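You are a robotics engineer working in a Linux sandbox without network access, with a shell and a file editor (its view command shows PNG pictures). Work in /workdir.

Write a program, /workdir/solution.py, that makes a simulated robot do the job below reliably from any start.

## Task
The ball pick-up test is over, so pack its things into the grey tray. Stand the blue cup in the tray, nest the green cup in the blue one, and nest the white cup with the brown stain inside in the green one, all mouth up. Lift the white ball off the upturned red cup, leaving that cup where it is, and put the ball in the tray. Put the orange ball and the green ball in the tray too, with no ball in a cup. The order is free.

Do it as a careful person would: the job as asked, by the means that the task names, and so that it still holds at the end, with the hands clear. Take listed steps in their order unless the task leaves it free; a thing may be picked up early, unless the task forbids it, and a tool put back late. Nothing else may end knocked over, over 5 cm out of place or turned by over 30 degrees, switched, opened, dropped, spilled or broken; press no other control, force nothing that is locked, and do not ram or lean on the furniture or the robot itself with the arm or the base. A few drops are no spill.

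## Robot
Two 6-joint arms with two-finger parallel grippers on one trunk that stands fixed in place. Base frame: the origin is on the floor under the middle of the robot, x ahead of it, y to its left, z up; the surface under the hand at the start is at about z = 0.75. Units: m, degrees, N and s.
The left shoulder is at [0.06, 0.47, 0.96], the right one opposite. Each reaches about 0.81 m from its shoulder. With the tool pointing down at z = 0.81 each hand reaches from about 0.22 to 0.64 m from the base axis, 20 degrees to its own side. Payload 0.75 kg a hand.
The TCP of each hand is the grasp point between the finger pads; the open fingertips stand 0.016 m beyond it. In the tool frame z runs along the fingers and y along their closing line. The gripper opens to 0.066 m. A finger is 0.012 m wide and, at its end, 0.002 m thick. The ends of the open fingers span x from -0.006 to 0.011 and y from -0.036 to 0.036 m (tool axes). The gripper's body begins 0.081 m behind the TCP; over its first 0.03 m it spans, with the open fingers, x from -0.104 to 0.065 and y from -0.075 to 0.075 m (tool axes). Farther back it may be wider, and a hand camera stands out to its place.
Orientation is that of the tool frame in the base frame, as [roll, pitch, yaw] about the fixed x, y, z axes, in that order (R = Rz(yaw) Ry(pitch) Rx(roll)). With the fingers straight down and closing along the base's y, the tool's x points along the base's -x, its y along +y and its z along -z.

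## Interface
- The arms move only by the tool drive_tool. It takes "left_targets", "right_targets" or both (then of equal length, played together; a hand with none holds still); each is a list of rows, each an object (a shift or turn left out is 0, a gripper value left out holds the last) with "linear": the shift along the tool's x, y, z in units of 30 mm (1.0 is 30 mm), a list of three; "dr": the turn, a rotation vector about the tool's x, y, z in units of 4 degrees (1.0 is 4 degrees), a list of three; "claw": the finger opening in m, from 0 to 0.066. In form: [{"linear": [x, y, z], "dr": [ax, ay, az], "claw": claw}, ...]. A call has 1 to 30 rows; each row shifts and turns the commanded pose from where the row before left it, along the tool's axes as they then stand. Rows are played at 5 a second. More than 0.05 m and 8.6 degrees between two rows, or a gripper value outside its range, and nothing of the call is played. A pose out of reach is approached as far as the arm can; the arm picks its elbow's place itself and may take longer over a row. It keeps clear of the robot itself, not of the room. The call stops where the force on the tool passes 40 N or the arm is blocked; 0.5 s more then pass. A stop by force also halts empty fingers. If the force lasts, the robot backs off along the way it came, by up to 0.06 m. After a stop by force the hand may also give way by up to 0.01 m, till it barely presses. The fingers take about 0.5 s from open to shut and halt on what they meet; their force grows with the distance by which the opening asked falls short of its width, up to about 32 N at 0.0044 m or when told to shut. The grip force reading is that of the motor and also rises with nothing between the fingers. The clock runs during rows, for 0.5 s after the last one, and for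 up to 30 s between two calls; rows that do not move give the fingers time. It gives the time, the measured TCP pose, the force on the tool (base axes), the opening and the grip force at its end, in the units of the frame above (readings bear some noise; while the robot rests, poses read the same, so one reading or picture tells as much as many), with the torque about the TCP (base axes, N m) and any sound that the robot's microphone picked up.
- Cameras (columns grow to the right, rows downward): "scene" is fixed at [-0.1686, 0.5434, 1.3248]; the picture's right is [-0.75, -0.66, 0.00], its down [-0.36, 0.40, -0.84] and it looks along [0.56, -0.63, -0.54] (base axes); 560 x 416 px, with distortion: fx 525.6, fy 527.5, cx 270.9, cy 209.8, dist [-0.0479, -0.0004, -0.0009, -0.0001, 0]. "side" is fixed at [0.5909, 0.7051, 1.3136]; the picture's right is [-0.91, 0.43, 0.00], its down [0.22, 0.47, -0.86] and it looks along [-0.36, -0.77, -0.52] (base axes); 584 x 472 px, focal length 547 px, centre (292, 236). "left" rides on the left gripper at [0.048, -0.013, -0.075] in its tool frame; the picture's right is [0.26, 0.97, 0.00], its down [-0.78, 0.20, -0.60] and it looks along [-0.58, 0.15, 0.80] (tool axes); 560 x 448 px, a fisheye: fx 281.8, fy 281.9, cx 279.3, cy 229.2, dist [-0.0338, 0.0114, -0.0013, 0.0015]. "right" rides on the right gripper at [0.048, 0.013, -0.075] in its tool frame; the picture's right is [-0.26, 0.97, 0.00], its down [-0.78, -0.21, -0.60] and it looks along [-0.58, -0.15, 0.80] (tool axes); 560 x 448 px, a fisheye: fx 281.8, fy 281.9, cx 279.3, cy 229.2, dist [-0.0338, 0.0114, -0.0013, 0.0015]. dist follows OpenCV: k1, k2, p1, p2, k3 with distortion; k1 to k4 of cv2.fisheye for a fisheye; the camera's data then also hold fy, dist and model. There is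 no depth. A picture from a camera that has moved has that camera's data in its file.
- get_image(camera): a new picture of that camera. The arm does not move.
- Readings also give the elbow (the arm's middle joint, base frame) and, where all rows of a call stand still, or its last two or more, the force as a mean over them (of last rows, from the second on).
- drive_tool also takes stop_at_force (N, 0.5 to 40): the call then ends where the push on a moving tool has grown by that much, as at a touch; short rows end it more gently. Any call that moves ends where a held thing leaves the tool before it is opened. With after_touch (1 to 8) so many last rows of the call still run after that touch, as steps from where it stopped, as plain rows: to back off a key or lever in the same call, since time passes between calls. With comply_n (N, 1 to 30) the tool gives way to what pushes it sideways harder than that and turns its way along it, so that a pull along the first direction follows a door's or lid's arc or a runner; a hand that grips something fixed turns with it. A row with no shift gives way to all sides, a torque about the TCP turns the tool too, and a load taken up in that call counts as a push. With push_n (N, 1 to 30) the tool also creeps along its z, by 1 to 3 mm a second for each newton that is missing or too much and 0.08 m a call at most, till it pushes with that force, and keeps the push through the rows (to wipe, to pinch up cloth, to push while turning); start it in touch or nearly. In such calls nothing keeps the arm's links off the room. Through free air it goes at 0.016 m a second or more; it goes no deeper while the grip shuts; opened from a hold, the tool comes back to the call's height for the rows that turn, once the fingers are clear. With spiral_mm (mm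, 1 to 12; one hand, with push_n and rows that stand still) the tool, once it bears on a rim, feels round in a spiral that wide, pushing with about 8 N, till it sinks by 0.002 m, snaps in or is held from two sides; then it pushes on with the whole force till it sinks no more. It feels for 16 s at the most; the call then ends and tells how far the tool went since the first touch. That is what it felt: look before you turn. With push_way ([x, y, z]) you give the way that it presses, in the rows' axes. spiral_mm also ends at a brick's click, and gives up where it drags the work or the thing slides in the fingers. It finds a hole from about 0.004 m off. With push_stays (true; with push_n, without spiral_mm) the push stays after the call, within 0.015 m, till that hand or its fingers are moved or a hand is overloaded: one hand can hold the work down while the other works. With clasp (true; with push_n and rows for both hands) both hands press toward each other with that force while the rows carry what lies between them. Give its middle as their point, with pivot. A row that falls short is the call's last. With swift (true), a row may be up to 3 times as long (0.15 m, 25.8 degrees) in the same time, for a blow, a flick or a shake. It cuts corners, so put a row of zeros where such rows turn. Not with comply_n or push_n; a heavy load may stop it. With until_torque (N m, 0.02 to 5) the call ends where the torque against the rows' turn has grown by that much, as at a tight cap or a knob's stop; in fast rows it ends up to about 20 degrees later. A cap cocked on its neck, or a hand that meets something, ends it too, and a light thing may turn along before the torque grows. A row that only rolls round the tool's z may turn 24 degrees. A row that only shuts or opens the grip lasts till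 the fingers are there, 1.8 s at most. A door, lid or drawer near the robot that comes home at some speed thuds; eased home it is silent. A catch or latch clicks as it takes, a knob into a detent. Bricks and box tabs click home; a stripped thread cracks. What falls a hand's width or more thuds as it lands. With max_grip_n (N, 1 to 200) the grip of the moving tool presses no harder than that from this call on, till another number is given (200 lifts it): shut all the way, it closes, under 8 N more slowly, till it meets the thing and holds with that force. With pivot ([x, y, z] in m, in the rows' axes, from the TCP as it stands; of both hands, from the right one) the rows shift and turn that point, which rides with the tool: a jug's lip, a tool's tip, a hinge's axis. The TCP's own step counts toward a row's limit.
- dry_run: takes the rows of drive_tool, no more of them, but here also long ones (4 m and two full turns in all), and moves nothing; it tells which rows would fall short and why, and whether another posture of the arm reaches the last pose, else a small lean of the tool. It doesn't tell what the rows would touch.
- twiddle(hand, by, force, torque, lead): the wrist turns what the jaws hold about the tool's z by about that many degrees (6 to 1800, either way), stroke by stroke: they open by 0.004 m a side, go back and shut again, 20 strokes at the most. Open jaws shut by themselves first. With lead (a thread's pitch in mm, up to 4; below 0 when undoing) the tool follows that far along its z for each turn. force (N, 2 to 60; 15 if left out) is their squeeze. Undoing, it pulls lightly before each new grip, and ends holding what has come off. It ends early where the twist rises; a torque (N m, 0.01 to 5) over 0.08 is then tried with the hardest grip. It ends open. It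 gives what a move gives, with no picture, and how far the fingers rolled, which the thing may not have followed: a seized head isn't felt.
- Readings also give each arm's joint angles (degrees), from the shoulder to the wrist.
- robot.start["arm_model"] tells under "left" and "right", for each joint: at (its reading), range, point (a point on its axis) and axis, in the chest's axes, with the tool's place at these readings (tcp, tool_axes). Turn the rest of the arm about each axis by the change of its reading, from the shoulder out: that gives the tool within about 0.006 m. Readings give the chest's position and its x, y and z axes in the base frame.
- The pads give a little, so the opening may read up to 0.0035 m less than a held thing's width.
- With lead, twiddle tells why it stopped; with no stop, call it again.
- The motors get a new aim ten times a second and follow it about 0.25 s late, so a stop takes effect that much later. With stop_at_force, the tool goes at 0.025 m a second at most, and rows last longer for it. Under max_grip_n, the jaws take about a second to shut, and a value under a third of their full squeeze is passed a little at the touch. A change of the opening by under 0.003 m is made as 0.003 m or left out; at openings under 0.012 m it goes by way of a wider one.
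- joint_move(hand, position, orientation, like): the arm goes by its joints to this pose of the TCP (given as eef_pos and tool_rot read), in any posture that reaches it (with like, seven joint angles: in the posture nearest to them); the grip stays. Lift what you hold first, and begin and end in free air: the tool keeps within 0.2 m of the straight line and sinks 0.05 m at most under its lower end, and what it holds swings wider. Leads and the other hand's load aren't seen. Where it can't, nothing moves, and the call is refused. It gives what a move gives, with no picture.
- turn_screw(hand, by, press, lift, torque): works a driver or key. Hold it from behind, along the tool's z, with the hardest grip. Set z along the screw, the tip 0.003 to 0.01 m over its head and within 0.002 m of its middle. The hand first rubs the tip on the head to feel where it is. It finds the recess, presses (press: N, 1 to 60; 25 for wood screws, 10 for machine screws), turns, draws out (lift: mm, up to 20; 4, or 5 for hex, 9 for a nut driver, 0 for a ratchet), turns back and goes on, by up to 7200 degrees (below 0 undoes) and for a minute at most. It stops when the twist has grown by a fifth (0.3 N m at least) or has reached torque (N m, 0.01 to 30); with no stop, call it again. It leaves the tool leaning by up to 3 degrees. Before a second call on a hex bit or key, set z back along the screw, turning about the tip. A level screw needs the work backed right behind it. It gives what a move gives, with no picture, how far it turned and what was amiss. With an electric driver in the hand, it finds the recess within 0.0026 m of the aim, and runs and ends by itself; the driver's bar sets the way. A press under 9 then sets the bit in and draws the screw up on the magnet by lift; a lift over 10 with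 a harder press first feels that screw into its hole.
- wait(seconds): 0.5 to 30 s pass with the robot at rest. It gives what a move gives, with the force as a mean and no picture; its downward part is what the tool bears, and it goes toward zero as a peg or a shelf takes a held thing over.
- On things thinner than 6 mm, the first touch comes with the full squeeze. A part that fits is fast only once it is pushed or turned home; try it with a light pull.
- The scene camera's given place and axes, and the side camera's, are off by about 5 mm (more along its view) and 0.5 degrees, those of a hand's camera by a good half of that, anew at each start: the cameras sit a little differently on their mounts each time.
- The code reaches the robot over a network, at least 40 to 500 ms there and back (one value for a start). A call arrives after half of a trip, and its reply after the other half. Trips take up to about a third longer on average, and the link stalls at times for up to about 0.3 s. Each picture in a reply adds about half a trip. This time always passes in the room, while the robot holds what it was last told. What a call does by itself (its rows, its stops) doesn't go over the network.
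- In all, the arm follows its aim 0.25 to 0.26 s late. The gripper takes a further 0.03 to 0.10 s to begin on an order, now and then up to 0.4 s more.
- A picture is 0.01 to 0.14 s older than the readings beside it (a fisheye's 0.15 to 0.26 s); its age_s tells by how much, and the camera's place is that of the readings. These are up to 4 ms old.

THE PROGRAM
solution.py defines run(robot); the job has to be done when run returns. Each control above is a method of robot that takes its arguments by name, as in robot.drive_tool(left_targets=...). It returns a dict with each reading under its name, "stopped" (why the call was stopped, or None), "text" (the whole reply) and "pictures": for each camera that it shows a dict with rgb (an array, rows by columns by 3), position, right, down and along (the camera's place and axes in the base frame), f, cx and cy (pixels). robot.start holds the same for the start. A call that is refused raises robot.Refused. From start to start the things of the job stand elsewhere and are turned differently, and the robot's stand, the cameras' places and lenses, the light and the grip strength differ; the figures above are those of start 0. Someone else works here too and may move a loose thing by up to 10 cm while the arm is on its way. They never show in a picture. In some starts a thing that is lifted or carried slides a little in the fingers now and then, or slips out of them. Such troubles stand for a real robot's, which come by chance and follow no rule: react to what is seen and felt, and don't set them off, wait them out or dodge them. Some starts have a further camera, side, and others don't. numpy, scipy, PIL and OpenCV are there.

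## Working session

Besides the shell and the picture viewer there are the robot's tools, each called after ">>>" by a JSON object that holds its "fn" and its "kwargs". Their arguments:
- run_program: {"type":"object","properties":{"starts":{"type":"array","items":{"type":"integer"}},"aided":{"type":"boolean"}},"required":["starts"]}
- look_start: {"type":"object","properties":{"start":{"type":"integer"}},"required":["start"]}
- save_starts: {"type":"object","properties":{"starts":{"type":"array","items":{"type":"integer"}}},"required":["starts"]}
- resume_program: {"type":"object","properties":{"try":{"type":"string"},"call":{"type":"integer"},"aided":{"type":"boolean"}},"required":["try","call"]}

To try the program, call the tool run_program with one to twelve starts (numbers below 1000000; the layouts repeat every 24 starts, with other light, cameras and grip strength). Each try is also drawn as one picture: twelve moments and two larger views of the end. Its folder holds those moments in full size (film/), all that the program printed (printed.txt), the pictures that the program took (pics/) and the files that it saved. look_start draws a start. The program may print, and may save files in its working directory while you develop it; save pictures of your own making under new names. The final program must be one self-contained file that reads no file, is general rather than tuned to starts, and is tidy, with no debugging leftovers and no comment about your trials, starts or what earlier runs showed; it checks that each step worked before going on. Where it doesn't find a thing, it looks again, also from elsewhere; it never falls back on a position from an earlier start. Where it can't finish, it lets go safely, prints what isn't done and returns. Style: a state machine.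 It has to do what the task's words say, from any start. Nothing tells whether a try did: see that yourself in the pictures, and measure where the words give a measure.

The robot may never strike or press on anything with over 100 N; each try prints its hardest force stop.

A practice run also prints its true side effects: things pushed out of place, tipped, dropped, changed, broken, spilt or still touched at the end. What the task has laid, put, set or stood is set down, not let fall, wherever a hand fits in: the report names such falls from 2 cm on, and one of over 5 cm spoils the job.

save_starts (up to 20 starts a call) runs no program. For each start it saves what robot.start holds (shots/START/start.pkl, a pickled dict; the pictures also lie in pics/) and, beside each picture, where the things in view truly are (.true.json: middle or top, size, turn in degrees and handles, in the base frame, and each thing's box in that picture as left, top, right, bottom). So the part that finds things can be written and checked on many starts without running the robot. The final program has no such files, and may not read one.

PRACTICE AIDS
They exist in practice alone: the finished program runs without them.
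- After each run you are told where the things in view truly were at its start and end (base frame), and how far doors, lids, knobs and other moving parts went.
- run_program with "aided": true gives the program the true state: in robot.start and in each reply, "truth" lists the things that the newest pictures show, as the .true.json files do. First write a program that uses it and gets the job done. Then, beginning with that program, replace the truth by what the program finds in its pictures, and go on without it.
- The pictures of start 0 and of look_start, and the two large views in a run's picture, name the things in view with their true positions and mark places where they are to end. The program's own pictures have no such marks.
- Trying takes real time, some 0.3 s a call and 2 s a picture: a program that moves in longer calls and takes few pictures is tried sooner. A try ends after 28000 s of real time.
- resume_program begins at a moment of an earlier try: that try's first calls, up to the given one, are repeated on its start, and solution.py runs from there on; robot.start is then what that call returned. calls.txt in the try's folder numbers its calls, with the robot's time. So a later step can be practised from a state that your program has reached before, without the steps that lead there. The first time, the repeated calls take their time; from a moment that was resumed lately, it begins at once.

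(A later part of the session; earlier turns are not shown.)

```bash
cd /workdir && cat dev/p2_arm.py dev/p3_bench.py
```

```text
# -------------------------------------------------------------------- arms
# A pose is [x, y, z, yaw, lean]: the fingers point down, tipped by `lean`
# towards the heading `yaw`, and close level and across that heading.

OPEN = 0.066
FINGERTIP = 0.016
HAND_CAMERA = np.array([0.048, 0.0, -0.075])            # in the tool frame
JOINT_FRICTION = np.array([0.15, 0.62, 0.35, 0.0])      # degrees by which base, shoulder, elbow and wrist trail
SHOULDER_FRICTION_PER_M = 4.6                           # more when it lifts, for each m of reach


def tool_axes(pose):
    yaw, lean = pose[..., 3], pose[..., 4:5]
    ahead = np.stack([np.cos(yaw), np.sin(yaw), 0 * yaw], -1)
    along = np.sin(lean) * ahead - np.cos(lean) * UP
    across = np.cross(UP, ahead)
    return np.stack([np.cross(across, along), across, along], -1)


def placed(points, pose):
    """Points of the tool frame, in the base frame."""
    return pose[..., None, :3] + points @ np.swapaxes(tool_axes(pose), -1, -2)


def raised(pose, up, back=0.0):
    return pose + [-back * np.cos(pose[3]), -back * np.sin(pose[3]), up, 0, 0]


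def at_level(pose, z):
    return raised(pose, z - pose[2])


def sample_path(waypoints, step):
    path = [waypoints[0]]
    for waypoint in waypoints[1:]:
        change = waypoint - path[-1]
        count = max(norm(change[:3]) / step, np.degrees(norm(change[3:])) / 5, 1)
        path.extend(np.linspace(path[-1], waypoint, int(np.ceil(count)) + 1)[1:])


def finger(side, width, swell=0.0):
    """Points on the edges of one wedge-shaped finger, in the tool frame."""
    return np.array([[0.003 + edge * (0.005 + back / 4 + swell), side * (width / 2 + out), FINGERTIP + swell - back]
                     for back in (0, 0.01, 0.02, 0.032, 0.047, 0.07, 0.097) for edge in (-1, 1)
                     for out in (-swell, min(0.002 + back / 2, 0.042) + swell)])


def hand_points(width):
    """Points on the fingers, the gripper's body and the camera, in the tool frame."""
    body = [[x, y, -0.081] for x in (-0.104, -0.07, 0.065) for y in (-0.03, 0, 0.03)]
    camera = [[x, y, -0.065] for x in (0.035, 0.062) for y in (-0.025, 0, 0.025)]
    return np.vstack([finger(-1, width), finger(1, width), body, camera])


class Stopped(Exception):
    """A move ended early: the hand met something or lost what it held."""


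class Arm:
    """One arm with its hand and hand camera."""

    def __init__(self, robot, hand):
        self.robot, self.hand = robot, hand
        model, chest = robot.start["arm_model"][hand], np.array(robot.start["chest position"])
        self.shoulder, elbow, wrist = (np.array(model["point"]) + chest)[[1, 3, 5]]
        self.upper_arm, self.forearm = norm(elbow - self.shoulder), norm(wrist - elbow)
        self.wrist_to_tcp = norm(chest + model["tcp"] - wrist)
        self.side = np.sign(self.shoulder[1])
        self.tilt = np.zeros(3)             # from the hand as read to the true one, in the arm's plane
        self.ways = np.zeros(4)             # the way in which each joint last turned
        self.read(robot.start)
        self.aim_axes = self.read_axes
        self.bench_tone = None
        self.camera_shift, self.shift_quality = np.zeros(3), 0.0
        self.view_of(robot.start["pictures"][hand])

    # ---- geometry

    def read(self, reply):
        self.position = np.array(reply[self.hand + "_eef_pos"])
        self.read_axes = Rotation.from_euler("xyz", reply[self.hand + "_tool_rot"], degrees=True).as_matrix()
        self.width = reply[self.hand + "_width"]

    def heading(self, point):
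        return np.arctan2(point[..., 1] - self.shoulder[1], point[..., 0] - self.shoulder[0])

    def tilt_at(self, point):
        return rot(rot(self.heading(point)[..., None] * UP) @ self.tilt)

    @property
    def axes(self):
        return self.tilt_at(self.position) @ self.read_axes

    @property
    def pose(self):
        heading, across, along = self.heading(self.position), self.axes[:, 1], self.axes[:, 2]
        yaw = heading + (np.arctan2(-across[0], across[1]) - heading + np.pi) % (2 * np.pi) - np.pi
        return np.r_[self.position, yaw, np.arctan2(along @ np.cross(across, UP), -along[2])]

    def axes_as_read(self, poses):
        return np.swapaxes(self.tilt_at(poses), -1, -2) @ tool_axes(poses)

    def posture(self, position, axes):
        """The line from shoulder to wrist, and the angles of the base, shoulder, elbow and wrist."""
        along = axes[..., 2]
        span = position - self.wrist_to_tcp * along - self.shoulder
        rise = np.arctan2(span[..., 2], norm(span[..., :2]))
        fold = np.arccos(np.minimum(norm(span) / (self.upper_arm + self.forearm), 1))
        tool_rise = np.arctan2(along[..., 2], np.sum(along * unit(span * [1, 1, 0]), -1))
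        return span, np.stack([np.arctan2(span[..., 1], span[..., 0]), np.pi / 2 - rise - fold,
                               2 * fold, rise - fold - tool_rise], -1)

    def strain(self, poses):
        """How awkward each pose is for this arm; infinite where it is out of reach."""
        span, angles = self.posture(poses[..., :3], self.axes_as_read(poses))
        _, shoulder, _, wrist = np.degrees(angles).T
        stretch = norm(span) / (self.upper_arm + self.forearm)
        cost = (np.degrees(poses[..., 4]) / 30) ** 2 + 0.15 * (poses[..., 3] - self.heading(poses)) ** 2
        cost = cost + 0.5 * (np.maximum(stretch - 0.9, 0) / 0.05) ** 2
        within = (stretch < 0.95) & (norm(span[..., :2]) > 0.15) & (shoulder < 79) & (wrist > 15) & (wrist < 120)
        return np.where(within, cost, np.inf)

    # ---- motion

    def send(self, rows, **options):
        reply = self.robot.drive_tool(**{self.hand + "_targets": rows}, **options)
        self.read(reply)
        if reply["stopped"]:
            self.aim_axes, self.ways = self.read_axes, np.zeros(4)
            raise Stopped(reply["stopped"])

    def led(self, position, axes):
        """The command that pulls each joint, against its friction, to this pose."""
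        span, angles = self.posture(position, axes)
        outward = unit(span * [1, 1, 0])
        reach = (norm(span[:2]) + flat_distance(position, self.shoulder)) / 2
        leads = self.ways * JOINT_FRICTION
        if self.ways[1] < 0:
            leads[1] -= SHOULDER_FRICTION_PER_M * (reach - 0.27)
        elbow = self.shoulder + self.upper_arm * (np.sin(angles[1]) * outward + np.cos(angles[1]) * UP)
        pivots, hinge = (self.shoulder, self.shoulder, elbow, self.shoulder + span), np.cross(UP, outward)
        for joint in (3, 2, 1, 0):
            turn = rot(np.radians(leads[joint]) * (hinge if joint else UP))
            position, axes = pivots[joint] + turn @ (position - pivots[joint]), turn @ axes
        return position, axes

    def aims(self, path):
        """The commands along a path. Where a joint turns back, its friction is taken up first."""
        axes = self.axes_as_read(path)
        astray = rotvec(self.read_axes @ axes[0].T)
        axes = rot(np.linspace(1, 0, len(path))[:, None] * astray) @ axes
        angles = self.posture(path[:, :3], axes)[1]
        aims, farthest = [self.led(path[0, :3], axes[0])], angles[0]
        for i in range(1, len(path)):
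            change = angles[i] - farthest
            onward = change * self.ways > 0
            back = ~onward & (abs(change) > np.radians(0.12))
            farthest = np.where(onward | back, angles[i], farthest)
            if back.any():
                self.ways = np.where(back, np.sign(change), self.ways)
                aims.append(self.led(path[i - 1, :3], axes[i - 1]))
            aims.append(self.led(path[i, :3], axes[i]))
        return aims

    def move(self, *waypoints, step=0.03):
        aims = self.aims(sample_path([self.pose, *waypoints], step))
        rows = []
        for (position, axes), (next_position, next_axes) in zip(aims, aims[1:]):
            turn = next_axes @ axes.T
            rows.append({"linear": ((next_position - position) @ self.aim_axes / 0.03).tolist(),
                         "dr": (np.degrees(rotvec(turn)) @ self.aim_axes / 4).tolist()})
            self.aim_axes = turn @ self.aim_axes
        rows.append({"linear": [0, 0, 0]})
        for first in range(0, len(rows), 30):
            self.send(rows[first:first + 30])

    def reach(self, pose, within=0.002, step=0.01):
        """Go to the pose, and make up for what the soft joints fall short by."""
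        for _ in range(3):
            if norm((self.position - pose[:3]) * [1, 1, 0.7]) < within and norm((self.pose - pose)[3:]) < 0.05:
                break
            self.move(pose, step=step)

    def rise_to(self, z):
        if self.position[2] < z - 0.005:
            self.reach(at_level(self.pose, z), within=0.01, step=0.015)

    def set_opening(self, width):
        self.send([{"claw": width}, {"linear": [0, 0, 0]}])

    def shut(self, force):
        self.send([{"claw": 0.0}, {"linear": [0, 0, 0]}], max_grip_n=force)

    # ---- sight

    def view_of(self, picture):
        view = View(picture, self.bench_tone)
        self.bench_tone = view.bench_tone
        if self.shift_quality < 0.8 and self.width > OPEN - 0.003:
            shift, quality = fit_fingertips(view, self.position, self.read_axes, self.width)
            if quality > self.shift_quality:
                self.camera_shift, self.shift_quality = shift, quality
        view.origin = view.origin - self.read_axes @ self.camera_shift
        view.turn_about(self.position, self.tilt_at(self.position))
        return view

    def fingers(self):
        return [self.position + finger(side, self.width) @ self.axes.T for side in (-1, 1)]

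    def look(self):
        return self.view_of(self.robot.get_image(camera=self.hand)["pictures"][self.hand])

    def level(self, view, upright):
        """Learn the hand's true tilt from a direction in the view that should be straight up."""
        before = self.tilt_at(self.position)
        self.tilt = self.tilt + 0.8 * rotvec(turn_onto(upright, UP)) @ rot(self.heading(self.position) * UP)
        self.tilt *= min(1.0, np.radians(7) / max(norm(self.tilt), 1e-9))
        view.turn_about(self.position, self.tilt_at(self.position) @ before.T)

# --------------------------------------------------------------------- map

def thing_points(name, centre, axis=UP, swell=0.0):
    """Points on the outside of a cup (given by its rim) or a ball."""
    if name in BALLS:
        heights = (BALL_R + swell) * np.linspace(-0.98, 0.98, 7)
        radii = np.sqrt((BALL_R + swell) ** 2 - heights ** 2)
    else:
        heights = np.array([RIM_TUBE + swell, -RIM_TUBE - swell, -RIM_H / 2, -RIM_H - swell])
        radii = np.array([CUP_R, CUP_R, (CUP_R + CUP_FOOT_R) / 2, CUP_FOOT_R]) + swell
    return ring(centre + heights[:, None] * axis, np.tile(axis, (len(heights), 1)), radii, 16).reshape(-1, 3)


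def leeway(view):
    """The heights to try about a thing's own, and how far a fit may stray, for this camera."""
    if view.fisheye:
        return np.array([-0.007, 0.0, 0.007]), {"height_spread": 0.01}, {"tilt_spread": 0.08}
    return np.zeros(1), {"height_spread": 1e-4}, {"tilt_spread": 1e-3}


class Bench:
    """What is known of the things on the bench."""

    def __init__(self):
        self.at = {}            # cups by the middle of their top, balls by their middle
        self.tray = None
        self.stack = []         # the cups that stand nested in the tray; the top one is in `at`
        self.cells = level_grid(TABLE_Z, BENCH, 0.005)
        self.cluttered = np.ones(self.cells.shape[:2], bool)

    # ---- the tray

    def in_tray_frame(self, points):
        return (points - self.tray.centre) @ rot(self.tray.yaw * UP)

    def on_tray_floor(self, spots, height):
        """Points of the tray's own x and y, this high above its floor."""
        spots = np.asarray(spots)
        return spots @ rot(self.tray.yaw * UP)[:, :2].T + at_height(self.tray.centre, TABLE_Z + TRAY_FLOOR + height)

    def outside_tray(self, points):
        """Level distance from the tray's outer wall; below zero within it."""
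        beyond = abs(self.in_tray_frame(points)[..., :2]) - (TRAY_HALF - TRAY_CORNER)
        return norm(np.maximum(beyond, 0)) + np.minimum(beyond.max(-1), 0) - TRAY_CORNER

    def in_tray(self, name):
        return self.tray is not None and name in self.at and self.outside_tray(self.at[name]) < 0

    def is_packed(self, name):
        if name in CUPS:
            return name in self.stack
        return self.in_tray(name) and self.at[name][2] < TABLE_Z + TRAY_FLOOR + BALL_R + 0.012

    def stack_height(self):
        return TABLE_Z + TRAY_FLOOR + RIM_H + NEST_RISE * (len(self.stack) - 1)

    def contents_at(self, centre, yaw):
        """Where the things in the tray are if it stands there."""
        return {name: at_height(centre + rot(yaw * UP) @ self.in_tray_frame(place), place[2])
                for name, place in self.at.items() if self.in_tray(name)}

    def put_tray(self, tray):
        self.at.update(self.contents_at(tray.centre, tray.yaw))
        self.tray = tray

    # ---- finding things in a picture

    def spot_tray(self, view, box):
        """The tray: where it was, else near there, else anywhere in the box."""
        _, height, tilt = leeway(view)

        def fit(centre, yaw, stray):
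            if self.tray is not None:
                yaw = self.tray.yaw + (yaw - self.tray.yaw + np.pi / 2) % np.pi - np.pi / 2
            contents = [thing_points(name, place, swell=0.002) for name, place in self.contents_at(centre, yaw).items()]
            return fit_tray(view.hiding(*contents), at_height(centre, TABLE_Z), yaw, stray,
                            height["height_spread"] / 3, min(tilt["tilt_spread"], 6 * stray))

        searches = [(box, np.radians(np.arange(0, 180, 6)))]
        if self.tray is not None:
            tray = fit(self.tray.centre, self.tray.yaw, 0.005)
            if tray.support > 0.88 and tray.cover > 0.15:
                return tray
            searches.insert(0, (box_about(self.tray.centre, 0.03), self.tray.yaw + np.radians(np.arange(-9, 10, 3))))
        for where, yaws in searches:
            tray = fit(*find_tray(view, where, yaws), 0.012)
            if tray.support > (0.75 if view.fisheye else 0.55) and tray.cover > 0.25:
                return tray
        return None

    def name_cup(self, view, rim):
        """Which cup this is, and whether its looks tell so (else only its place does)."""
        shares = cup_colours(view, rim)
        if self.stack:
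            top = self.stack[-1]
            if shares.get("blue cup", 0) > 0.25 or (top in self.at and flat_distance(
                    view.slide_to(rim.centre, self.stack_height()), self.at[top]) < 0.025):
                return top, True
        for name in ("blue cup", "green cup"):
            if shares.get(name, 0) > 0.25:
                return name, True
        if shares.get("stain", 0) > 0.15:
            return "white cup", True
        for name in CUPS:
            if name in self.at and flat_distance(rim.centre, self.at[name]) < 0.03:
                return name, False
        return "white cup" if shares.get("white cup", 0) > 0.5 else None, False

    def spot_cups(self, view, box):
        offsets, height, tilt = leeway(view)
        heights = TABLE_Z + RIM_H + offsets
        if self.stack and view.fisheye:
            heights = np.arange(heights[0], self.stack_height() + 0.01, 0.007)
        cups = {}
        for rim in find_rims(view, heights, box, **height, **tilt):
            if rim.support > 0.85 and rim.cover > 0.4 and degrees_between(rim.axis, UP) < 15:
                name, rim.named_by_looks = self.name_cup(view, rim)
                if name in self.stack and not view.fisheye:
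                    rim.centre = view.slide_to(rim.centre, self.stack_height())
                if name and (name not in cups or rim.named_by_looks > cups[name].named_by_looks):
                    cups[name] = rim
        return cups

    def spot_ball(self, view, name, box):
        offsets, height, _ = leeway(view)
        searches = [(TABLE_Z + BALL_R + TRAY_FLOOR / 2, box)]
        if name == "white ball":
            # From afar it is too like the bench, so there it is only sought on the red cup.
            if not view.fisheye or (name in self.at and self.at[name][2] > TABLE_Z + ON_RED_CUP):
                searches = []
            if "red cup" in self.at and not self.in_tray(name):
                searches.insert(0, (TABLE_Z + ON_RED_CUP + BALL_R,
                                    box_about(self.at["red cup"], 0.08 if view.fisheye else 0.02)))
        for z, where in searches:
            for ball in find_balls(view, name, z + offsets, where, **height):
                light = np.nan_to_num(view.tones_at(ball_outline(view, ball.centre, 20, 0.6))[:, 0], nan=-9)
                is_shadow = name == "white ball" and np.percentile(light, 85) < -0.28
                if ball.support > 0.85 and ball.cover > 0.45 and abs(ball.centre[2] - z) < 0.018 and not is_shadow:
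                    return ball
        return None

    def observe(self, view, box, without=None):
        """Enter what the picture shows within the box, and return those sightings."""
        seen = {}
        middle = np.array([np.mean(box[:2]), np.mean(box[2:]), TABLE_Z])
        in_view = self.tray is None or self.outside_tray(middle) < (box[1] - box[0]) / 2
        tray = self.spot_tray(view, box) if in_view else None
        if tray is not None:
            self.put_tray(tray)
            seen["tray"] = tray
        red_cup = None if view.fisheye else find_red_cup(view)
        if red_cup is not None:
            self.at["red cup"] = red_cup + CUP_H * UP
        things = {name: cup for name, cup in self.spot_cups(view, box).items() if name != without}
        for name in BALLS[::-1] + BALLS:        # one ball may hide part of another
            if name != without and name not in things:
                others = [thing_points(other, thing.centre) for other, thing in things.items()]
                ball = self.spot_ball(view.hiding(*others), name, box)
                if ball is not None:
                    things[name] = ball
        for name, thing in things.items():
            for other in CUPS:
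                if name in CUPS and other in self.at and flat_distance(self.at[other], thing.centre) < 0.02:
                    del self.at[other]
            self.at[name] = thing.centre
        if "white ball" in things and self.at["white ball"][2] > TABLE_Z + ON_RED_CUP:
            self.at["red cup"] = self.at["white ball"] - BALL_R * UP
        self.note_clutter(view, middle)
        return {**seen, **things}

    def note_clutter(self, view, middle):
        """Enter where the bench is taken up by things that are not part of the job."""
        known = view.hiding(*(thing_points(name, centre, swell=0.005) for name, centre in self.at.items()))
        bare, shown = bare_bench(known), np.isfinite(known.tones_at(self.cells)[..., 0])
        if view.fisheye:
            near = shown & (flat_distance(self.cells, middle) < 0.12)
            self.cluttered[near] = ~bare[near]
        else:
            self.cluttered &= ~bare
        for name, centre in self.at.items():
            self.cluttered[flat_distance(self.cells, centre) < 0.028] = False

    # ---- room to move

    def from_clutter(self, points):
        free = cv2.medianBlur((~self.cluttered).astype(np.uint8), 3)
        distance = 0.005 * cv2.distanceTransform(free, cv2.DIST_L2, 3)
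        cell = np.rint((points[..., :2] - self.cells[0, 0, :2]) / 0.005).astype(int)
        cell = np.clip(cell, 0, np.array(free.shape) - 1)
        return distance[cell[..., 0], cell[..., 1]] - 0.005

    def stand_front(self, beside=()):
        """How far forward the robot's stand may reach, as the hand sees it beside these things."""
        return min([STAND_FRONT + POSE_ERROR] + [self.at[name][0] - (BALL_R if name in BALLS else CUP_R + 0.002)
                                                 for name in beside if name in self.at])

    def hidden_by_stand(self, poses, spots, beside=()):
        """The share of a thing at each spot that the stand hides from the hand's camera."""
        front, camera = self.stand_front(beside), placed(HAND_CAMERA[None], poses)[..., 0, :]
        slope = (front - camera[..., 0]) / np.maximum(camera[..., 2] - STAND_TOP, 0.001)
        shadow = front + slope * (STAND_TOP - spots[..., 2])
        return np.clip(0.5 + (shadow - spots[..., 0]) / (2 * CUP_R), 0, 1)

    def gaps(self, points, without=()):
        """For each set of points: its distance from what it must not touch, and from what it had better not."""

        def gap(beside, top, rounding):
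            above = points[..., 2] - top
            return (np.hypot(np.maximum(beside + rounding, 0), np.maximum(above + rounding, 0)) - rounding).min(-1)

        firm = [gap(points[..., 0] - self.stand_front(without), STAND_TOP, 0.005)]
        soft = [gap(BACK_ROW - points[..., 0], BACK_ROW_TOP, 0.005)]
        clutter = self.from_clutter(points)
        if self.tray is not None:
            outside = self.outside_tray(points)
            firm.append(gap(abs(outside + TRAY_WALL / 2) - TRAY_WALL / 2, TABLE_Z + TRAY_H, TRAY_WALL / 2))
            clutter = np.where(outside < 0.015, 1.0, clutter)
        soft.append(gap(clutter, TABLE_Z + CLUTTER_H, 0.005))
        for name, centre in self.at.items():
            if name in without:
                continue
            if name in BALLS:
                ball = gap(flat_distance(points, centre) - BALL_R, centre[2] + BALL_R, BALL_R)
                (soft if self.is_packed(name) else firm).append(ball)
            else:
                firm.append(gap(flat_distance(points, centre) - CUP_R, centre[2] + RIM_TUBE, 0.003))
        return np.array(firm), np.array(soft)

    def crowding(self, points, without=(), radius=0.0):
        """A cost for how near each set of points comes to things; infinite where it hits one."""
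        firm, soft = (gaps - radius for gaps in self.gaps(points, without))
        cost = 5 * np.sum(np.maximum(1 - firm / 0.013, 0) ** 2, 0) + 1.5 * np.sum(np.maximum(1 - soft / 0.01, 0) ** 2, 0)
        return np.where(firm.min(0) > 0.001, cost, np.inf)
```

```bash
cd /workdir && cat dev/p4_plan.py dev/p5_job.py
```

```text
# ---------------------------------------------------------------- planning

TURNS = np.radians(np.arange(-90, 91, 15))
LEANS = np.radians(np.arange(-25, 51, 5))
CUP_LEANS = np.radians(np.arange(-15, 31, 5))
RELAY_COST = 3.0
RELEASE_WIDTH = 0.05
GRIP_POINT = np.array([0.003, 0.0, 0.003])      # where a ball's middle or that of a cup's rim is held, in the tool frame


def best_poses(bench, arm, spots, spot_costs, hold, leans, width, without, former):
    """For each lean, the cheapest pose that has the tool's point `hold` at one of the spots, and its cost.

    Poses like the former choice, if there is one, are a little preferred.
    """
    lean, spot, turn = np.indices((len(leans), len(spots), len(TURNS))).reshape(3, len(leans), -1)
    poses = np.dstack([spots[spot], arm.heading(spots)[spot] + TURNS[turn], leans[lean]])
    poses[..., :3] -= tool_axes(poses) @ hold
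    costs = spot_costs[spot] + arm.strain(poses.reshape(-1, 5)).reshape(spot.shape)
    hidden = bench.hidden_by_stand(poses, spots[spot], without)
    costs += np.where(hidden < 0.25, 6 * hidden, np.inf)
    if former is not None:
        costs += 0.6 * np.minimum(abs(poses[..., 3] - former[3]) + 15 * flat_distance(poses, former), 1)
    for row, cost in zip(poses, costs):
        possible = np.isfinite(cost)
        if possible.any():
            cost[possible] += bench.crowding(placed(hand_points(width), row[possible]), without)
    best = np.arange(len(leans)), np.argmin(costs, 1)
    return poses[best], costs[best]


def plan_view(bench, arm, spot, like, up, back):
    """A pose above and behind a spot, much like the given one, from which the camera sees it; or None."""
    poses = np.array([raised(np.r_[spot, arm.heading(spot) + turn, lean], up, back + more)
                      for turn in TURNS for lean in CUP_LEANS for more in (0, 0.04, 0.08)])
    costs = arm.strain(poses) + 2 * norm(poses[:, 3:] - like[3:]) + 20 * flat_distance(poses, spot)
    costs += 40 * bench.hidden_by_stand(poses, spot)
    return poses[np.argmin(costs)] if np.isfinite(costs.min()) else None


def ease_of_reach(arm, spots):
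    """The least strain with which the arm comes to each spot."""
    poses = np.array([np.c_[spots, arm.heading(spots), np.full(len(spots), lean)] for lean in LEANS])
    return arm.strain(poses.reshape(-1, 5)).reshape(len(LEANS), -1).min(0)


def ball_spots(bench, name):
    """Spots in the tray for this ball, costed with the room that they leave for the balls to come."""
    room = TRAY_HALF - TRAY_WALL - BALL_R - 0.005
    grid = np.stack(np.meshgrid(*(np.linspace(-half, half, n) for half, n in zip(room, (15, 7)))), -1)
    spots = bench.on_tray_floor(grid.reshape(-1, 2), BALL_R)

    def squeeze(apart):
        return 4 * np.maximum(1 - (apart - 2 * BALL_R) / 0.016, 0) ** 2

    costs = bench.crowding(spots[:, None], BALLS, BALL_R)
    to_come = 0
    for other in BALLS:
        if other != name and bench.is_packed(other):
            costs += squeeze(flat_distance(spots, bench.at[other]))
        elif other != name:
            to_come += 1
    second = costs + squeeze(flat_distance(spots[:, None], spots))          # [first, second]
    if to_come == 2:
        second = second + np.min(second[:, None] + squeeze(flat_distance(spots[:, None], spots)), 2)
    costs = costs + (second.min(1) if to_come else 0)
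    return spots, costs - min(costs.min(), 20)


def destinations(bench, name, arms, relay):
    """The spots where the thing may be let go (as `Bench.at` gives places), and a cost for each."""
    if relay:
        spots = level_grid(TABLE_Z + (BALL_R if name in BALLS else RIM_H), (0.24, 0.5, -0.16, 0.17), 0.02).reshape(-1, 3)
        spots = spots[(bench.from_clutter(spots) > 0.025) & (bench.outside_tray(spots) > 0.05)]
        tray = bench.on_tray_floor([(0, 0)], RIM_H)
        onward = np.min([ease_of_reach(arm, spots) + ease_of_reach(arm, tray) for arm in arms], 0)
        return spots, 2 * onward + bench.crowding(spots[:, None], [name], 0.045)
    if name in BALLS:
        return ball_spots(bench, name)
    if bench.stack:
        return bench.at[bench.stack[-1]][None] + NEST_RELEASE * UP, np.zeros(1)
    # In a corner if that can be done, with the rest of the tray easy for the other arm to reach.
    corners = (TRAY_HALF - TRAY_WALL - 0.031) * np.array([(x, y) for x in (-1, 1) for y in (-1, 0, 1)])
    spots = bench.on_tray_floor(corners, RIM_H)
    costs = 0.3 * np.minimum(ease_of_reach(arms[1], bench.on_tray_floor(-corners, BALL_R)), 4) + 1.5 * (corners[:, 1] == 0)
    return spots, costs + bench.crowding(spots[:, None] - BALL_R * UP, [name], BALL_R)


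def plan_release(bench, arm, other_arm, name, relay, hold, leans, former=None):
    spots, costs = destinations(bench, name, (arm, other_arm), relay)
    if not np.isfinite(costs).any():
        return np.zeros((len(leans), 5)), np.full(len(leans), np.inf)
    width, without = (RELEASE_WIDTH, [name]) if name in BALLS else (OPEN, [name] + bench.stack)
    return best_poses(bench, arm, spots, costs, hold, leans, width, without, former)


def plan_transfer(bench, arms, name, former_arm=None, former=None):
    """The arm and the pose that take the thing, and whether it is first set down on the way, for a new grip."""
    hold, leans = GRIP_POINT, LEANS if name in BALLS else CUP_LEANS
    pairs = (arms, arms[::-1])
    direct = {arm: plan_release(bench, arm, other, name, False, hold, leans)[1] for arm, other in pairs}
    best_cost, best = np.inf, None
    for relay in (False, True):
        for arm, other in pairs:
            poses, costs = best_poses(bench, arm, bench.at[name][None], np.zeros(1), hold, leans, OPEN, [name], former)
            costs = costs + (0 if arm is former_arm else 0.5)
            release = direct[arm]
            if relay:
                costs = costs + RELAY_COST + min(cost.min() for cost in direct.values())
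                if costs.min() >= best_cost:
                    continue
                release = plan_release(bench, arm, other, name, True, hold, leans)[1]
            # A cup is let go with the lean that it was taken with, so that it stays upright.
            costs = costs + (release.min() if name in BALLS else release)
            if costs.min() < best_cost:
                best_cost, best = costs.min(), (arm, poses[np.argmin(costs)], relay)
    return best


def plan_carry(bench, arm, name, hold, goal):
    """Level waypoints to above the goal: low, clear of things, and not over a cup's mouth."""
    start = arm.pose
    below = (BALL_R if name in BALLS else RIM_H) - (tool_axes(goal) @ hold)[2]
    mouths = [centre for cup, centre in bench.at.items()
              if cup in CUPS and cup != name and flat_distance(centre, goal) > 0.02]
    aside = np.r_[np.cross(UP, unit((goal - start)[:3] * [1, 1, 0])), 0, 0]
    best_cost, best = np.inf, None
    for detour in (0, -0.04, 0.04, -0.08, 0.08, -0.12, 0.12):
        for z in np.arange(max(CARRY_Z + below, goal[2] + LAST_DESCENT + 0.015), TRAVEL_Z + 0.05, 0.01):
            waypoints = [at_level(pose, z) for pose in (start, (start + goal) / 2 + detour * aside, goal)]
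            path = sample_path(waypoints, 0.015)
            points = np.hstack([placed(hand_points(arm.width), path),
                                thing_points(name, np.zeros(3)) + placed(hold[None], path)])
            if bench.gaps(points, [name])[0].min() > 0.016:
                break
        cost = abs(detour) + 4 * z + 0.1 * np.sum(np.isinf(arm.strain(path)))
        cost += sum(np.sum(np.maximum(0.06 - flat_distance(path, mouth), 0)) for mouth in mouths)
        if cost < best_cost:
            best_cost, best = cost, waypoints
    return best

# ------------------------------------------------------------ state machine

MOST_TRIES = 8
MOST_CARRIES = 5
MOST_STATES = 300
CARRY_STEP = 0.015
HOVER_UP, HOVER_BACK = 0.085, 0.05
GRIP_FORCE = 5
LOOKOUTS = [(0.32, 0.08), (0.32, 0.32), (0.48, 0.2), (0.5, 0.42), (0.25, 0.2)]      # the left arm's; mirrored for the right


class Job:
    """Each state is a method that acts, checks the outcome and returns the next state."""

    def __init__(self, robot):
        self.robot = robot
        self.arms = (Arm(robot, "left"), Arm(robot, "right"))
        self.fixed_cameras = [camera for camera in ("side", "scene") if camera in robot.start["pictures"]]
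        self.bench = Bench()
        self.tries = collections.Counter()
        self.inspected = False
        self.arm = self.arms[0]     # the arm at work
        self.name = None            # the thing at work
        self.relay = False          # whether it is first set down on the way, for a new grip
        self.goal = None            # the pose at which it is to be taken or let go
        self.taken_at = None
        self.carries = 0
        self.hold = None            # its place in the tool frame while it is held

    def run(self):
        state = self.begin
        for _ in range(MOST_STATES):
            try:
                state = state()
            except (Stopped, self.robot.Refused):
                state = self.recover
            if state is None:
                break
        self.report()

    def report(self):
        undone = [name for name in CUPS + BALLS if not self.bench.is_packed(name)]
        print("Not packed: " + ", ".join(undone) if undone else "Everything is packed.")

    # ---- helpers

    @property
    def other_arm(self):
        return self.arms[self.arm is self.arms[0]]

    def travel(self, arm, pose):
        """Take the empty hand to a pose, above everything on the bench."""
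        if flat_distance(arm.position, pose) > 0.06:
            arm.rise_to(TRAVEL_Z)
            arm.move(at_level(pose, max(pose[2], TRAVEL_Z)))
        arm.reach(pose, within=0.008, step=0.02)

    def park(self, arm):
        pose = np.r_[arm.shoulder + [0.33, 0.1 * arm.side, 0.07], 0.3 * arm.side, 0]
        if norm(arm.position - pose[:3]) > 0.04:
            arm.rise_to(TRAVEL_Z)
            arm.move(pose, step=0.04)

    def take_up(self, arm):
        self.arm = arm
        self.park(self.other_arm)

    def is_holding(self):
        return self.hold is not None and 0.03 < self.arm.width < 0.056

    def fit_near(self, view, centre, axis=UP, shaded=False):
        """The thing at work, if it is seen close to this place."""
        heights, box = centre[2] + np.array([-0.006, 0, 0.006]), box_about(centre, 0.016)
        guesses = [view.slide_to(centre, z) for z in heights]
        if self.name in BALLS:
            fits = [fit_ball(view, self.name, guess) for guess in guesses]
            fits += find_balls(view, self.name, heights, box, most=1, least=0.15)
        else:
            fits = [fit_rim(view, guess, axis, shaded=shaded) for guess in guesses]
            fits += [rim for z in heights for rim in find_rims(view, [z], box, most=1, least=0.15, shaded=shaded)]
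        best = max(fits, key=lambda fit: fit.support + fit.clarity - 10 * norm(fit.centre - centre))
        return best if best.support > 0.55 and best.cover > 0.22 else None

    def look(self):
        """A view from the hand, less its fingers. What it holds is measured anew, and also left out."""
        arm = self.arm
        whole = arm.look()
        view = whole.hiding(*arm.fingers())
        if self.hold is None:
            return view
        load = self.fit_near(view if self.name in BALLS else whole,
                             arm.position + arm.axes @ self.hold.centre, arm.axes @ self.hold.axis, shaded=True)
        if load is not None:
            self.hold.centre = (load.centre - arm.position) @ arm.axes
            if self.name in CUPS and degrees_between(load.axis @ arm.axes, self.hold.axis) > 6:
                self.hold.axis = load.axis @ arm.axes
        return view.hiding(thing_points(self.name, arm.position + arm.axes @ self.hold.centre,
                                        arm.axes @ self.hold.axis, swell=0.001))

    def scan(self, centre, reach=0.14):
        """Bring the map round this place up to date with the hand's camera."""
        view, box = self.look(), box_about(centre, reach)
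        without = None if self.hold is None else self.name
        seen = self.bench.observe(view, box, without)
        uprights = [thing.axis for name, thing in seen.items()
                    if name not in BALLS and thing.cover > 0.8 and degrees_between(thing.axis, UP) < 9]
        if uprights and degrees_between(unit(np.median(uprights, 0)), UP) > 1.8:
            self.arm.level(view, unit(np.median(uprights, 0)))
            seen = self.bench.observe(view, box, without)
        return seen

    def look_over(self, arm, point, turn=0.0, height=0.13):
        """Scan round a point from above and a little behind it."""
        spot = at_height(point, TABLE_Z + CUP_H)
        pose = plan_view(self.bench, arm, spot, np.r_[spot, arm.heading(spot) + turn, 0], height, 0.04)
        if pose is None:
            return {}
        self.take_up(arm)
        self.travel(arm, pose)
        return self.scan(point, 0.2)

    def hover(self, spot, up, back):
        """Scan round a spot from above and behind it, with the hand turned much as at the goal."""
        pose = plan_view(self.bench, self.arm, spot, self.goal, up, back)
        self.travel(self.arm, raised(self.goal, up) if pose is None else pose)
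        return self.scan(spot)

    def arms_by_nearness(self, point):
        return sorted(self.arms, key=lambda arm: flat_distance(arm.shoulder, point) - 0.08 * (arm is self.arm))

    def release_pose(self):
        """Where to let go of the held thing: where it belongs, else on bare bench, else where it came from."""
        axis = self.hold.axis
        leans = LEANS if self.name in BALLS else np.array([np.arctan2(-axis[0], -axis[2])])
        for self.relay in (True,) if self.relay else (False, True):
            poses, costs = plan_release(self.bench, self.arm, self.other_arm, self.name, self.relay,
                                        self.hold.centre, leans, self.goal)
            if np.isfinite(costs.min()):
                return poses[np.argmin(costs)]
        return self.taken_at

    # ---- states

    def begin(self):
        """Map the bench from the fixed cameras' first pictures."""
        for camera in self.fixed_cameras:
            self.bench.observe(View(self.robot.start["pictures"][camera]), BENCH)
        return self.choose

    def choose(self):
        """Pick the next thing, and the arm and the grip for it."""
        bench = self.bench
        waiting = [name for name in CUPS[len(bench.stack):][:1] + BALLS
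                   if not bench.is_packed(name) and self.tries[name] < MOST_TRIES]
        if not waiting:
            return self.finish if self.inspected or bench.tray is None else self.inspect
        self.inspected = False
        for self.name in waiting:
            if bench.tray is None or self.name not in bench.at:
                self.tries[self.name] += 1
                return self.search
            plan = plan_transfer(bench, self.arms, self.name)
            if plan is not None:
                self.tries[self.name] += 1
                arm, self.goal, self.relay = plan
                self.take_up(arm)
                return self.approach
        self.tries[self.name] += 1
        self.look_over(self.arms_by_nearness(bench.at[self.name])[0], bench.at[self.name])
        return self.choose

    def search(self):
        """Look for the missing thing: with the fixed cameras, then from over each part of the bench."""
        def found():
            return self.bench.tray is not None and self.name in self.bench.at

        for arm in self.arms:
            self.park(arm)
        for camera in self.fixed_cameras:
            self.bench.observe(View(self.robot.get_image(camera=camera)["pictures"][camera]), BENCH)
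        lookouts = [(arm, np.array([x, y * arm.side, TABLE_Z])) for arm in self.arms for x, y in LOOKOUTS]
        for arm, point in lookouts:
            if found():
                break
            self.look_over(arm, point, height=0.17)
        if not found():
            self.tries[self.name] += MOST_TRIES // 3
        return self.choose

    def approach(self):
        """Hover by the thing, make sure that it is the right one, and settle on the grip."""
        bench, name = self.bench, self.name
        back = HOVER_BACK
        for _ in range(4):
            thing = self.hover(bench.at[name], HOVER_UP, back).get(name)
            if thing is None:
                bench.at.pop(name, None)
                return self.choose
            plan = None if bench.is_packed(name) else plan_transfer(bench, self.arms, name, self.arm, self.goal)
            if plan is None or plan[0] is not self.arm:
                return self.choose
            former, (_, self.goal, self.relay) = self.goal, plan
            if flat_distance(former, self.goal) < 0.03 and abs(former[3] - self.goal[3]) < 0.6:
                if thing.named_by_looks:
                    return self.grip
                back += 0.03
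        return self.choose

    def grip(self):
        """Come down on the thing, looking on the way, and shut the fingers on it."""
        arm, name = self.arm, self.name
        offset = tool_axes(self.goal) @ GRIP_POINT
        arm.move(raised(self.goal, HOVER_UP), raised(self.goal, 0.055), step=0.02)
        for height in (0.03, 0.0):
            arm.reach(raised(self.goal, height), within=0.003)
            thing = self.fit_near(arm.look(), self.goal[:3] + offset)
            if thing is None or norm(thing.centre - offset - self.goal[:3]) > 0.014:
                return self.recover
            self.goal[:3] = thing.centre - offset
        arm.reach(self.goal, within=0.0025)
        self.taken_at, self.carries = self.goal, 0
        self.hold = Sighting((thing.centre - arm.position) @ arm.axes * [1, 0, 1], axis=UP @ arm.axes)
        arm.shut(GRIP_FORCE)
        if not self.is_holding():
            return self.recover
        del self.bench.at[name]
        lifted = raised(self.goal, 0.03)
        lifted[0] = max(lifted[0], STAND_FRONT + 0.05)
        arm.reach(lifted, within=0.01)
        return self.carry if self.is_holding() else self.recover

    def carry(self):
        """Take the thing to above its place, as the hand's own camera finds that place."""
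        arm, bench = self.arm, self.bench
        self.carries += 1
        if self.carries > MOST_CARRIES:
            self.relay = True
        self.goal = self.release_pose()
        arm.move(*plan_carry(bench, arm, self.name, self.hold.centre, self.goal), step=CARRY_STEP)
        seen = self.scan(self.goal, 0.16)
        if not self.relay and "tray" not in seen:
            arm.move(raised(arm.pose, 0.08, 0.03), step=CARRY_STEP)
            seen = self.scan(self.goal, 0.22)
        if not self.is_holding():
            return self.recover
        former, self.goal = self.goal, self.release_pose()
        if not self.relay and ("tray" not in seen or flat_distance(former, self.goal) > 0.06):
            return self.carry
        if flat_distance(arm.position, self.goal) > 0.008 or abs(former[3] - self.goal[3]) > 0.15:
            arm.move(*plan_carry(bench, arm, self.name, self.hold.centre, self.goal), step=CARRY_STEP)
        return self.set_down

    def set_down(self):
        """Lower the thing to its place, lining it up on the way, and let go."""
        arm, bench, name = self.arm, self.bench, self.name
        nesting = name in CUPS and bench.stack and not self.relay
        spot = placed(self.hold.centre[None], self.goal)[0]
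        for _ in range(3):
            arm.reach(raised(self.goal, LAST_DESCENT), within=0.0025)
            view, former = self.look(), spot
            if nesting:
                rim = self.fit_near(view, bench.at[bench.stack[-1]])
                if rim is None:
                    return self.carry
                bench.at[bench.stack[-1]] = rim.centre
                tips = self.goal[2] - placed(finger(1, arm.width), self.goal)[:, 2].min()
                sunk = -(tool_axes(self.goal) @ self.hold.centre)[2]
                spot = rim.centre + max(tips - sunk + 0.004, NEST_RISE + 0.003) * UP
            elif not self.relay:
                tray = bench.spot_tray(view, box_about(bench.tray.centre, 0.12))
                if tray is None and self.carries == 1:
                    return self.carry
                in_tray = bench.in_tray_frame(spot)
                bench.put_tray(tray or bench.tray)
                spot = at_height(bench.on_tray_floor(in_tray[:2], 0), spot[2])
            if flat_distance(spot, former) > 0.015:
                return self.carry
            self.goal = np.r_[spot - tool_axes(self.goal) @ self.hold.centre, self.goal[3:]]
            if flat_distance(self.goal, arm.position) < 0.004:
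                break
        arm.reach(raised(self.goal, LAST_DESCENT), within=0.0025)
        arm.reach(raised(self.goal, 0 if nesting else 0.0015), within=0.003, step=0.006)
        if not self.is_holding():
            return self.recover
        arm.set_opening(OPEN if name in CUPS else RELEASE_WIDTH)
        self.hold = None
        bench.at[name] = spot
        return self.check

    def check(self):
        """Draw the hand back and see that the thing stands or lies where it was put."""
        arm, bench, name = self.arm, self.bench, self.name
        spot = bench.at.pop(name)
        arm.move(raised(self.goal, 0.06), step=0.012)
        arm.set_opening(OPEN)
        arm.move(raised(self.goal, HOVER_UP), step=0.02)
        seen = self.hover(spot, HOVER_UP + 0.015, HOVER_BACK)
        if name in BALLS or self.relay:
            return self.choose
        if not bench.stack:
            if bench.in_tray(name):
                bench.stack.append(name)
        elif name not in seen and bench.stack[-1] in seen:
            bench.at[name] = bench.at.pop(bench.stack[-1])
            bench.stack.append(name)
        return self.choose

    def recover(self):
        """After a stop or a miss: get clear, and find out how things stand."""
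        arm = self.arm
        if self.is_holding():
            arm.rise_to(min(arm.position[2] + 0.04, TRAVEL_Z))
            return self.carry
        self.hold = None
        arm.set_opening(OPEN)
        arm.rise_to(TRAVEL_Z)
        self.bench.at.pop(self.name, None)
        self.scan(arm.position, 0.2)
        return self.choose

    def inspect(self):
        """Look into the tray; what isn't seen there counts as not packed."""
        bench = self.bench
        unseen = {name for name in BALLS if bench.is_packed(name)} | set(bench.stack[-1:])
        for turn in (0, 1.2, -1.2):
            unseen -= set(self.look_over(self.arms_by_nearness(bench.tray.centre)[0], bench.tray.centre, turn))
            if not unseen:
                break
        for name in unseen:
            bench.at.pop(name, None)
        self.inspected = True
        return self.choose

    def finish(self):
        for arm in self.arms:
            self.park(arm)


def run(robot):
    Job(robot).run()
```

```bash
cd /workdir && cat dev/z_dev.py dev/build.sh dev/lib.py dev/audit.py dev/ed.py; ls runs | tail -30
```

```text
# ======================= development logging (not part of the final program)
import pickle, time, traceback, sys
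np.set_printoptions(precision=3, suppress=True, linewidth=200)
T0 = time.time(); LOG = open("log.txt", "w"); LOOKS = []; DRIVES = []; MAX_PICS = 100; CTX = dict(t=0.0, calls=0, truth=None, job=None, pics=0)
def log(*a):
    print("%6.1f c%-3d" % (CTX["t"], CTX["calls"]), *a, file=LOG, flush=True)
def mm(v): return "[" + " ".join("%.1f" % x for x in np.asarray(v) * 1000) + "]"
def pp(p): return "(%.3f %.3f %.3f y%.0f l%.0f)" % (p[0], p[1], p[2], np.degrees(p[3]), np.degrees(p[4]))
class Spy:
    def __init__(s, r): s.r = r; s.start = r.start; s.Refused = r.Refused
    def __getattr__(s, k):
        f = getattr(s.r, k)
        def g(**kw):
            CTX["calls"] += 1
            try: rep = f(**kw)
            except s.r.Refused as e:
                log("REFUSED", k, e); raise
            CTX["t"] = rep.get("time", CTX["t"]); CTX["reply"] = rep
            if rep.get("stopped"): log("STOPPED", rep["stopped"], "|", rep["text"][:300].replace("\n", " "))
            elif any(w in rep.get("text", "") for w in ("sound", "heard", "short")): log("TEXT", rep["text"][:400].replace("\n", " "))
            if k == "drive_tool": DRIVES.append((kw, {a: b for a, b in rep.items() if a not in ("pictures", "truth")}))
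            if k == "get_image":
                if CTX["pics"] > MAX_PICS: raise RuntimeError("too many pictures")
                CTX["truth"] = rep.get("truth"); j = CTX["job"]; CTX["pics"] += 1
                pic = dict(rep["pictures"][kw["camera"]]); pic["rgb"] = cv2.imencode(".png", np.asarray(pic["rgb"]))[1]
                arms = [{a: b for a, b in vars(arm).items() if a != "robot"} for arm in j.arms]
                LOOKS.append(copy.deepcopy(dict(call=CTX["calls"], camera=kw["camera"], pic=pic, truth=rep.get("truth"), arms=arms, state=CTX.get("state"),
                     bench={a: b for a, b in vars(j.bench).items() if a not in ("cells", "tray", "cluttered")}, cluttered=np.packbits(j.bench.cluttered),
                     tray=None if j.bench.tray is None else vars(j.bench.tray), name=j.name, goal=j.goal, hold=None if j.hold is None else vars(j.hold))))
                log("  picture #%d %s" % (len(LOOKS) - 1, kw["camera"]))
            return rep
        return g
def off_truth(name, c):
    T = CTX["truth"]
    if not T: return ""
    key = "tray" if name == "tray" else "tennis" if name in BALLS else "cup"
    P = [np.array(t["centre"]) + (0, 0, -.014 if key == "tray" else 0 if key == "tennis" else .0212) for t in T if key in t["name"] and "centre" in t]
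    if not P: return ""
    return " off" + mm(min((c - p for p in P), key=norm))
def show(name, s):
    return "%s %s s%.2f/%.2f%s%s%s" % (name, mm(s.centre), s.support, s.cover, "" if name in BALLS else " tilt%.1f" % degrees_between(s.axis, UP), "" if s.named_by_looks else " unnamed", off_truth(name, s.centre))
def wrap(cls, name, after):
    f = getattr(cls, name)
    def g(self, *a, **k):
        r = f(self, *a, **k); after(self, r, *a, **k); return r
    setattr(cls, name, g)
wrap(Arm, "move", lambda s, r, *w, **k: log("  move", s.hand, pp(w[-1]), "err", mm(s.position - w[-1][:3]), "ways", "".join("-0+"[int(x) + 1] for x in s.ways), "w%.1f" % (s.width * 1000), "F%.0f" % norm(np.array(CTX["reply"][s.hand + "_ft_force"]))))
wrap(Arm, "shut", lambda s, r, f: log("  shut w%.1f" % (s.width * 1000), CTX["reply"][s.hand + "_finger_force"]))
wrap(Arm, "level", lambda s, r, v, u: log("  tilt", np.degrees(s.tilt).round(1)))
wrap(Bench, "observe", lambda s, r, *a, **k: [log("    seen", show(n, t)) for n, t in r.items()] or log("    seen nothing"))
wrap(Job, "fit_near", lambda s, r, v, c, *a, **k: log("    near", "none" if r is None else show(s.name, r) + " moved" + mm(r.centre - c) + " tool" + mm((r.centre - s.arm.position) @ s.arm.axes)))
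def wrap_state(name):
    f = getattr(Job, name)
    def g(self):
        CTX["state"] = name
        log(name.upper(), self.name, self.arm.hand, "relay" if self.relay else "", "" if self.goal is None else pp(self.goal), self.bench.stack if name == "choose" else "")
        return f(self)
    g.__name__ = name
    setattr(Job, name, g)
for _n in ("begin", "choose", "search", "approach", "grip", "carry", "set_down", "check", "recover", "inspect", "finish"): wrap_state(_n)
def run(robot):
    job = Job(Spy(robot)); CTX["job"] = job
    log("shifts", [(mm(a.camera_shift), round(a.shift_quality, 2)) for a in job.arms])
    try: job.run()
    except Exception:
        log(traceback.format_exc()); print(traceback.format_exc()[-600:])
    pickle.dump(LOOKS, open("looks.pkl", "wb"))
    pickle.dump(({a: b for a, b in robot.start.items() if a != "pictures"}, DRIVES), open("drives.pkl", "wb"))
    print("t", CTX["t"], "real %.0f cpu %.0f" % (time.time() - T0, time.process_time()), "pics", CTX["pics"], dict(job.tries))
#!/bin/bash
cd /workdir
if [ "$1" = final ]; then cat dev/p[0-9]_*.py > solution.py; else cat dev/p[0-9]_*.py dev/z_dev.py > solution.py; fi
python3 -m py_compile solution.py && wc -l solution.py
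import glob
exec(''.join(open(f).read() for f in sorted(glob.glob('/workdir/dev/p[0-9]_*.py'))))
import pickle,json,time,sys
np.set_printoptions(precision=2,suppress=True,linewidth=200)
def truth_of(s):
    th={}
    for f in glob.glob(f'/workdir/shots/{s}/pics/*.true.json'):
        for t in json.load(open(f))['things']:
            if 'centre' in t and ('cup' in t['name'] or 'ball' in t['name']): th[(t['name'],tuple(t['centre']))]=t
    return list(th.values())
def load_looks(run): return pickle.load(open(run if run.endswith('.pkl') else f'/workdir/runs/{run}/looks.pkl','rb'))
class _Robot:
    Refused=RuntimeError
    def __init__(s,pic): s.pic=pic
    def get_image(s,camera): return {'pictures':{camera:s.pic}}
def restore(L):
    """A Job as it stood when that picture was taken."""
    L=copy.deepcopy(L); pic=dict(L['pic']); pic['rgb']=cv2.imdecode(pic['rgb'],1)
    j=Job.__new__(Job); j.robot=_Robot(pic); arms=[]
    for d in L['arms']:
        a=Arm.__new__(Arm); vars(a).update(d); a.robot=j.robot; arms.append(a)
    j.arms=tuple(arms); j.arm=arms[L['camera']=='right']
    def sight(d):
        if d is None: return None
        s=Sighting(None); vars(s).update(d); return s
    b=Bench(); vars(b).update(L['bench']); b.tray=sight(L['tray']); b.cluttered=np.unpackbits(L['cluttered'])[:b.cluttered.size].reshape(b.cluttered.shape)>0
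    j.bench=b; j.name=L['name']; j.goal=L['goal']; j.hold=sight(L['hold']); j.relay=False
    return j,pic
def draw(img,view,pts,col,closed=True,k=1):
    p=view.project(pts)*k+(k-1)/2
    cv2.polylines(img,[np.rint(p*16).astype(np.int32)],closed,col,1,cv2.LINE_AA,4)
def sheet(imgs,cols,out):
    h=max(i.shape[0] for i in imgs); w=max(i.shape[1] for i in imgs); rows=-(-len(imgs)//cols)
    S=np.zeros((rows*h,cols*w,3),np.uint8)
    for n,i in enumerate(imgs): S[n//cols*h:n//cols*h+i.shape[0],n%cols*w:n%cols*w+i.shape[1]]=i
    cv2.imwrite(out,S[...,::-1])
def named_truth(T):
    cups=[t for t in T if 'plastic cup' in t['name'] and 'centre' in t][:3]; balls=[t for t in T if 'tennis' in t['name']][:3]
    d={n:t for n,t in zip(CUPS+BALLS,cups+balls)}; d['tray']=[t for t in T if t['name']=='ball tray' and 'centre' in t][0]
    return d
"""Compact audit of runs: state sequence, anomalies, true moves of things."""
exec(open('/workdir/dev/lib.py').read())
import os,re
AB={'BEGIN':'','CHOOSE':'','SEARCH':'SEARCH','APPROACH':'a','GRIP':'g','CARRY':'c','SET_DOWN':'s','CHECK':'k','RECOVER':'RECOVER','INSPECT':'i','FINISH':'f'}
for a in sys.argv[1:]:
  for d in sorted(glob.glob('/workdir/runs/'+a)):
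    run=os.path.basename(d)
    if not os.path.exists(d+'/log.txt'): continue
    seq=[]; last=None; notes=[]; F=0
    for line in open(d+'/log.txt'):
        m=re.match(r'\s*([\d.]+) c(\d+)\s+([A-Z_]{4,}) (\w+ \w+|None)? ?(\w+)? ?(relay)?',line)
        if m and m[3] not in ('STOPPED','TEXT','REFUSED'):
            if m[3]=='APPROACH': seq.append(' %s%s/%s%s:'%(m[4][0].upper(),m[4].split()[-1][0],m[5][0],'*' if m[6] else ''))
            s=AB.get(m[3],m[3]); seq.append(s if len(s)<2 else '<%s c%s>'%(s,m[2]))
        elif re.search('STOPPED|TEXT|REFUSED|Traceback|Error',line): notes.append(line.strip()[:230])
        m=re.search(r' F(\d+)$',line.strip())
        if m: F=max(F,int(m[1]))
    print(run,'Fmax',F,''.join(seq))
    for n in notes[:6]: print('     ',n)
    Ls=load_looks(run); prev=None; out=[]
    for i,L in enumerate(Ls):
        if not L['truth']: continue
        T=named_truth(L['truth'])
        if prev is not None:
            for n,t in T.items():
                dv=(np.array(t['centre'])-prev[0][n]['centre'])*1000
                held=(L['hold'] is not None and L['name']==n) or (prev[1]['hold'] is not None and prev[1]['name']==n)
                tray=T['tray']['centre']
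                intray=n!='tray' and flat_distance(t['centre'],tray)<.09 and flat_distance(prev[0][n]['centre'],tray)<.09
                if not held and norm(dv)>2.5 and not (intray and (n in BALLS or norm(dv)<15)): out.append('#%d %s(%s) %s moved %s'%(i,L['state'],L['name'],n,dv.round().astype(int)))
                if n in CUPS and abs(t['tilt']-prev[0][n]['tilt'])>7: out.append('#%d %s %s tilt %d'%(i,L['state'],n,t['tilt']))
        prev=T,L
    for o in out[:12]: print('     ',o)
def sub(path,*pairs):
    s=open(path).read()
    for a,b in zip(pairs[::2],pairs[1::2]):
        assert s.count(a)==1,(path,s.count(a),a)
        s=s.replace(a,b)
    open(path,'w').write(s)
def between(path,a,b,new):
    s=open(path).read(); i=s.index(a); j=s.index(b,i) if b else len(s); open(path,'w').write(s[:i]+new+s[j:])
003_start0
004_start0
005_start15
005_start21
005_start5
006_start0
007_start0
007_start1
007_start2
007_start3
008_start12
008_start17
008_start18
008_start23
008_start4
008_start6
008_start8
008_start9
```

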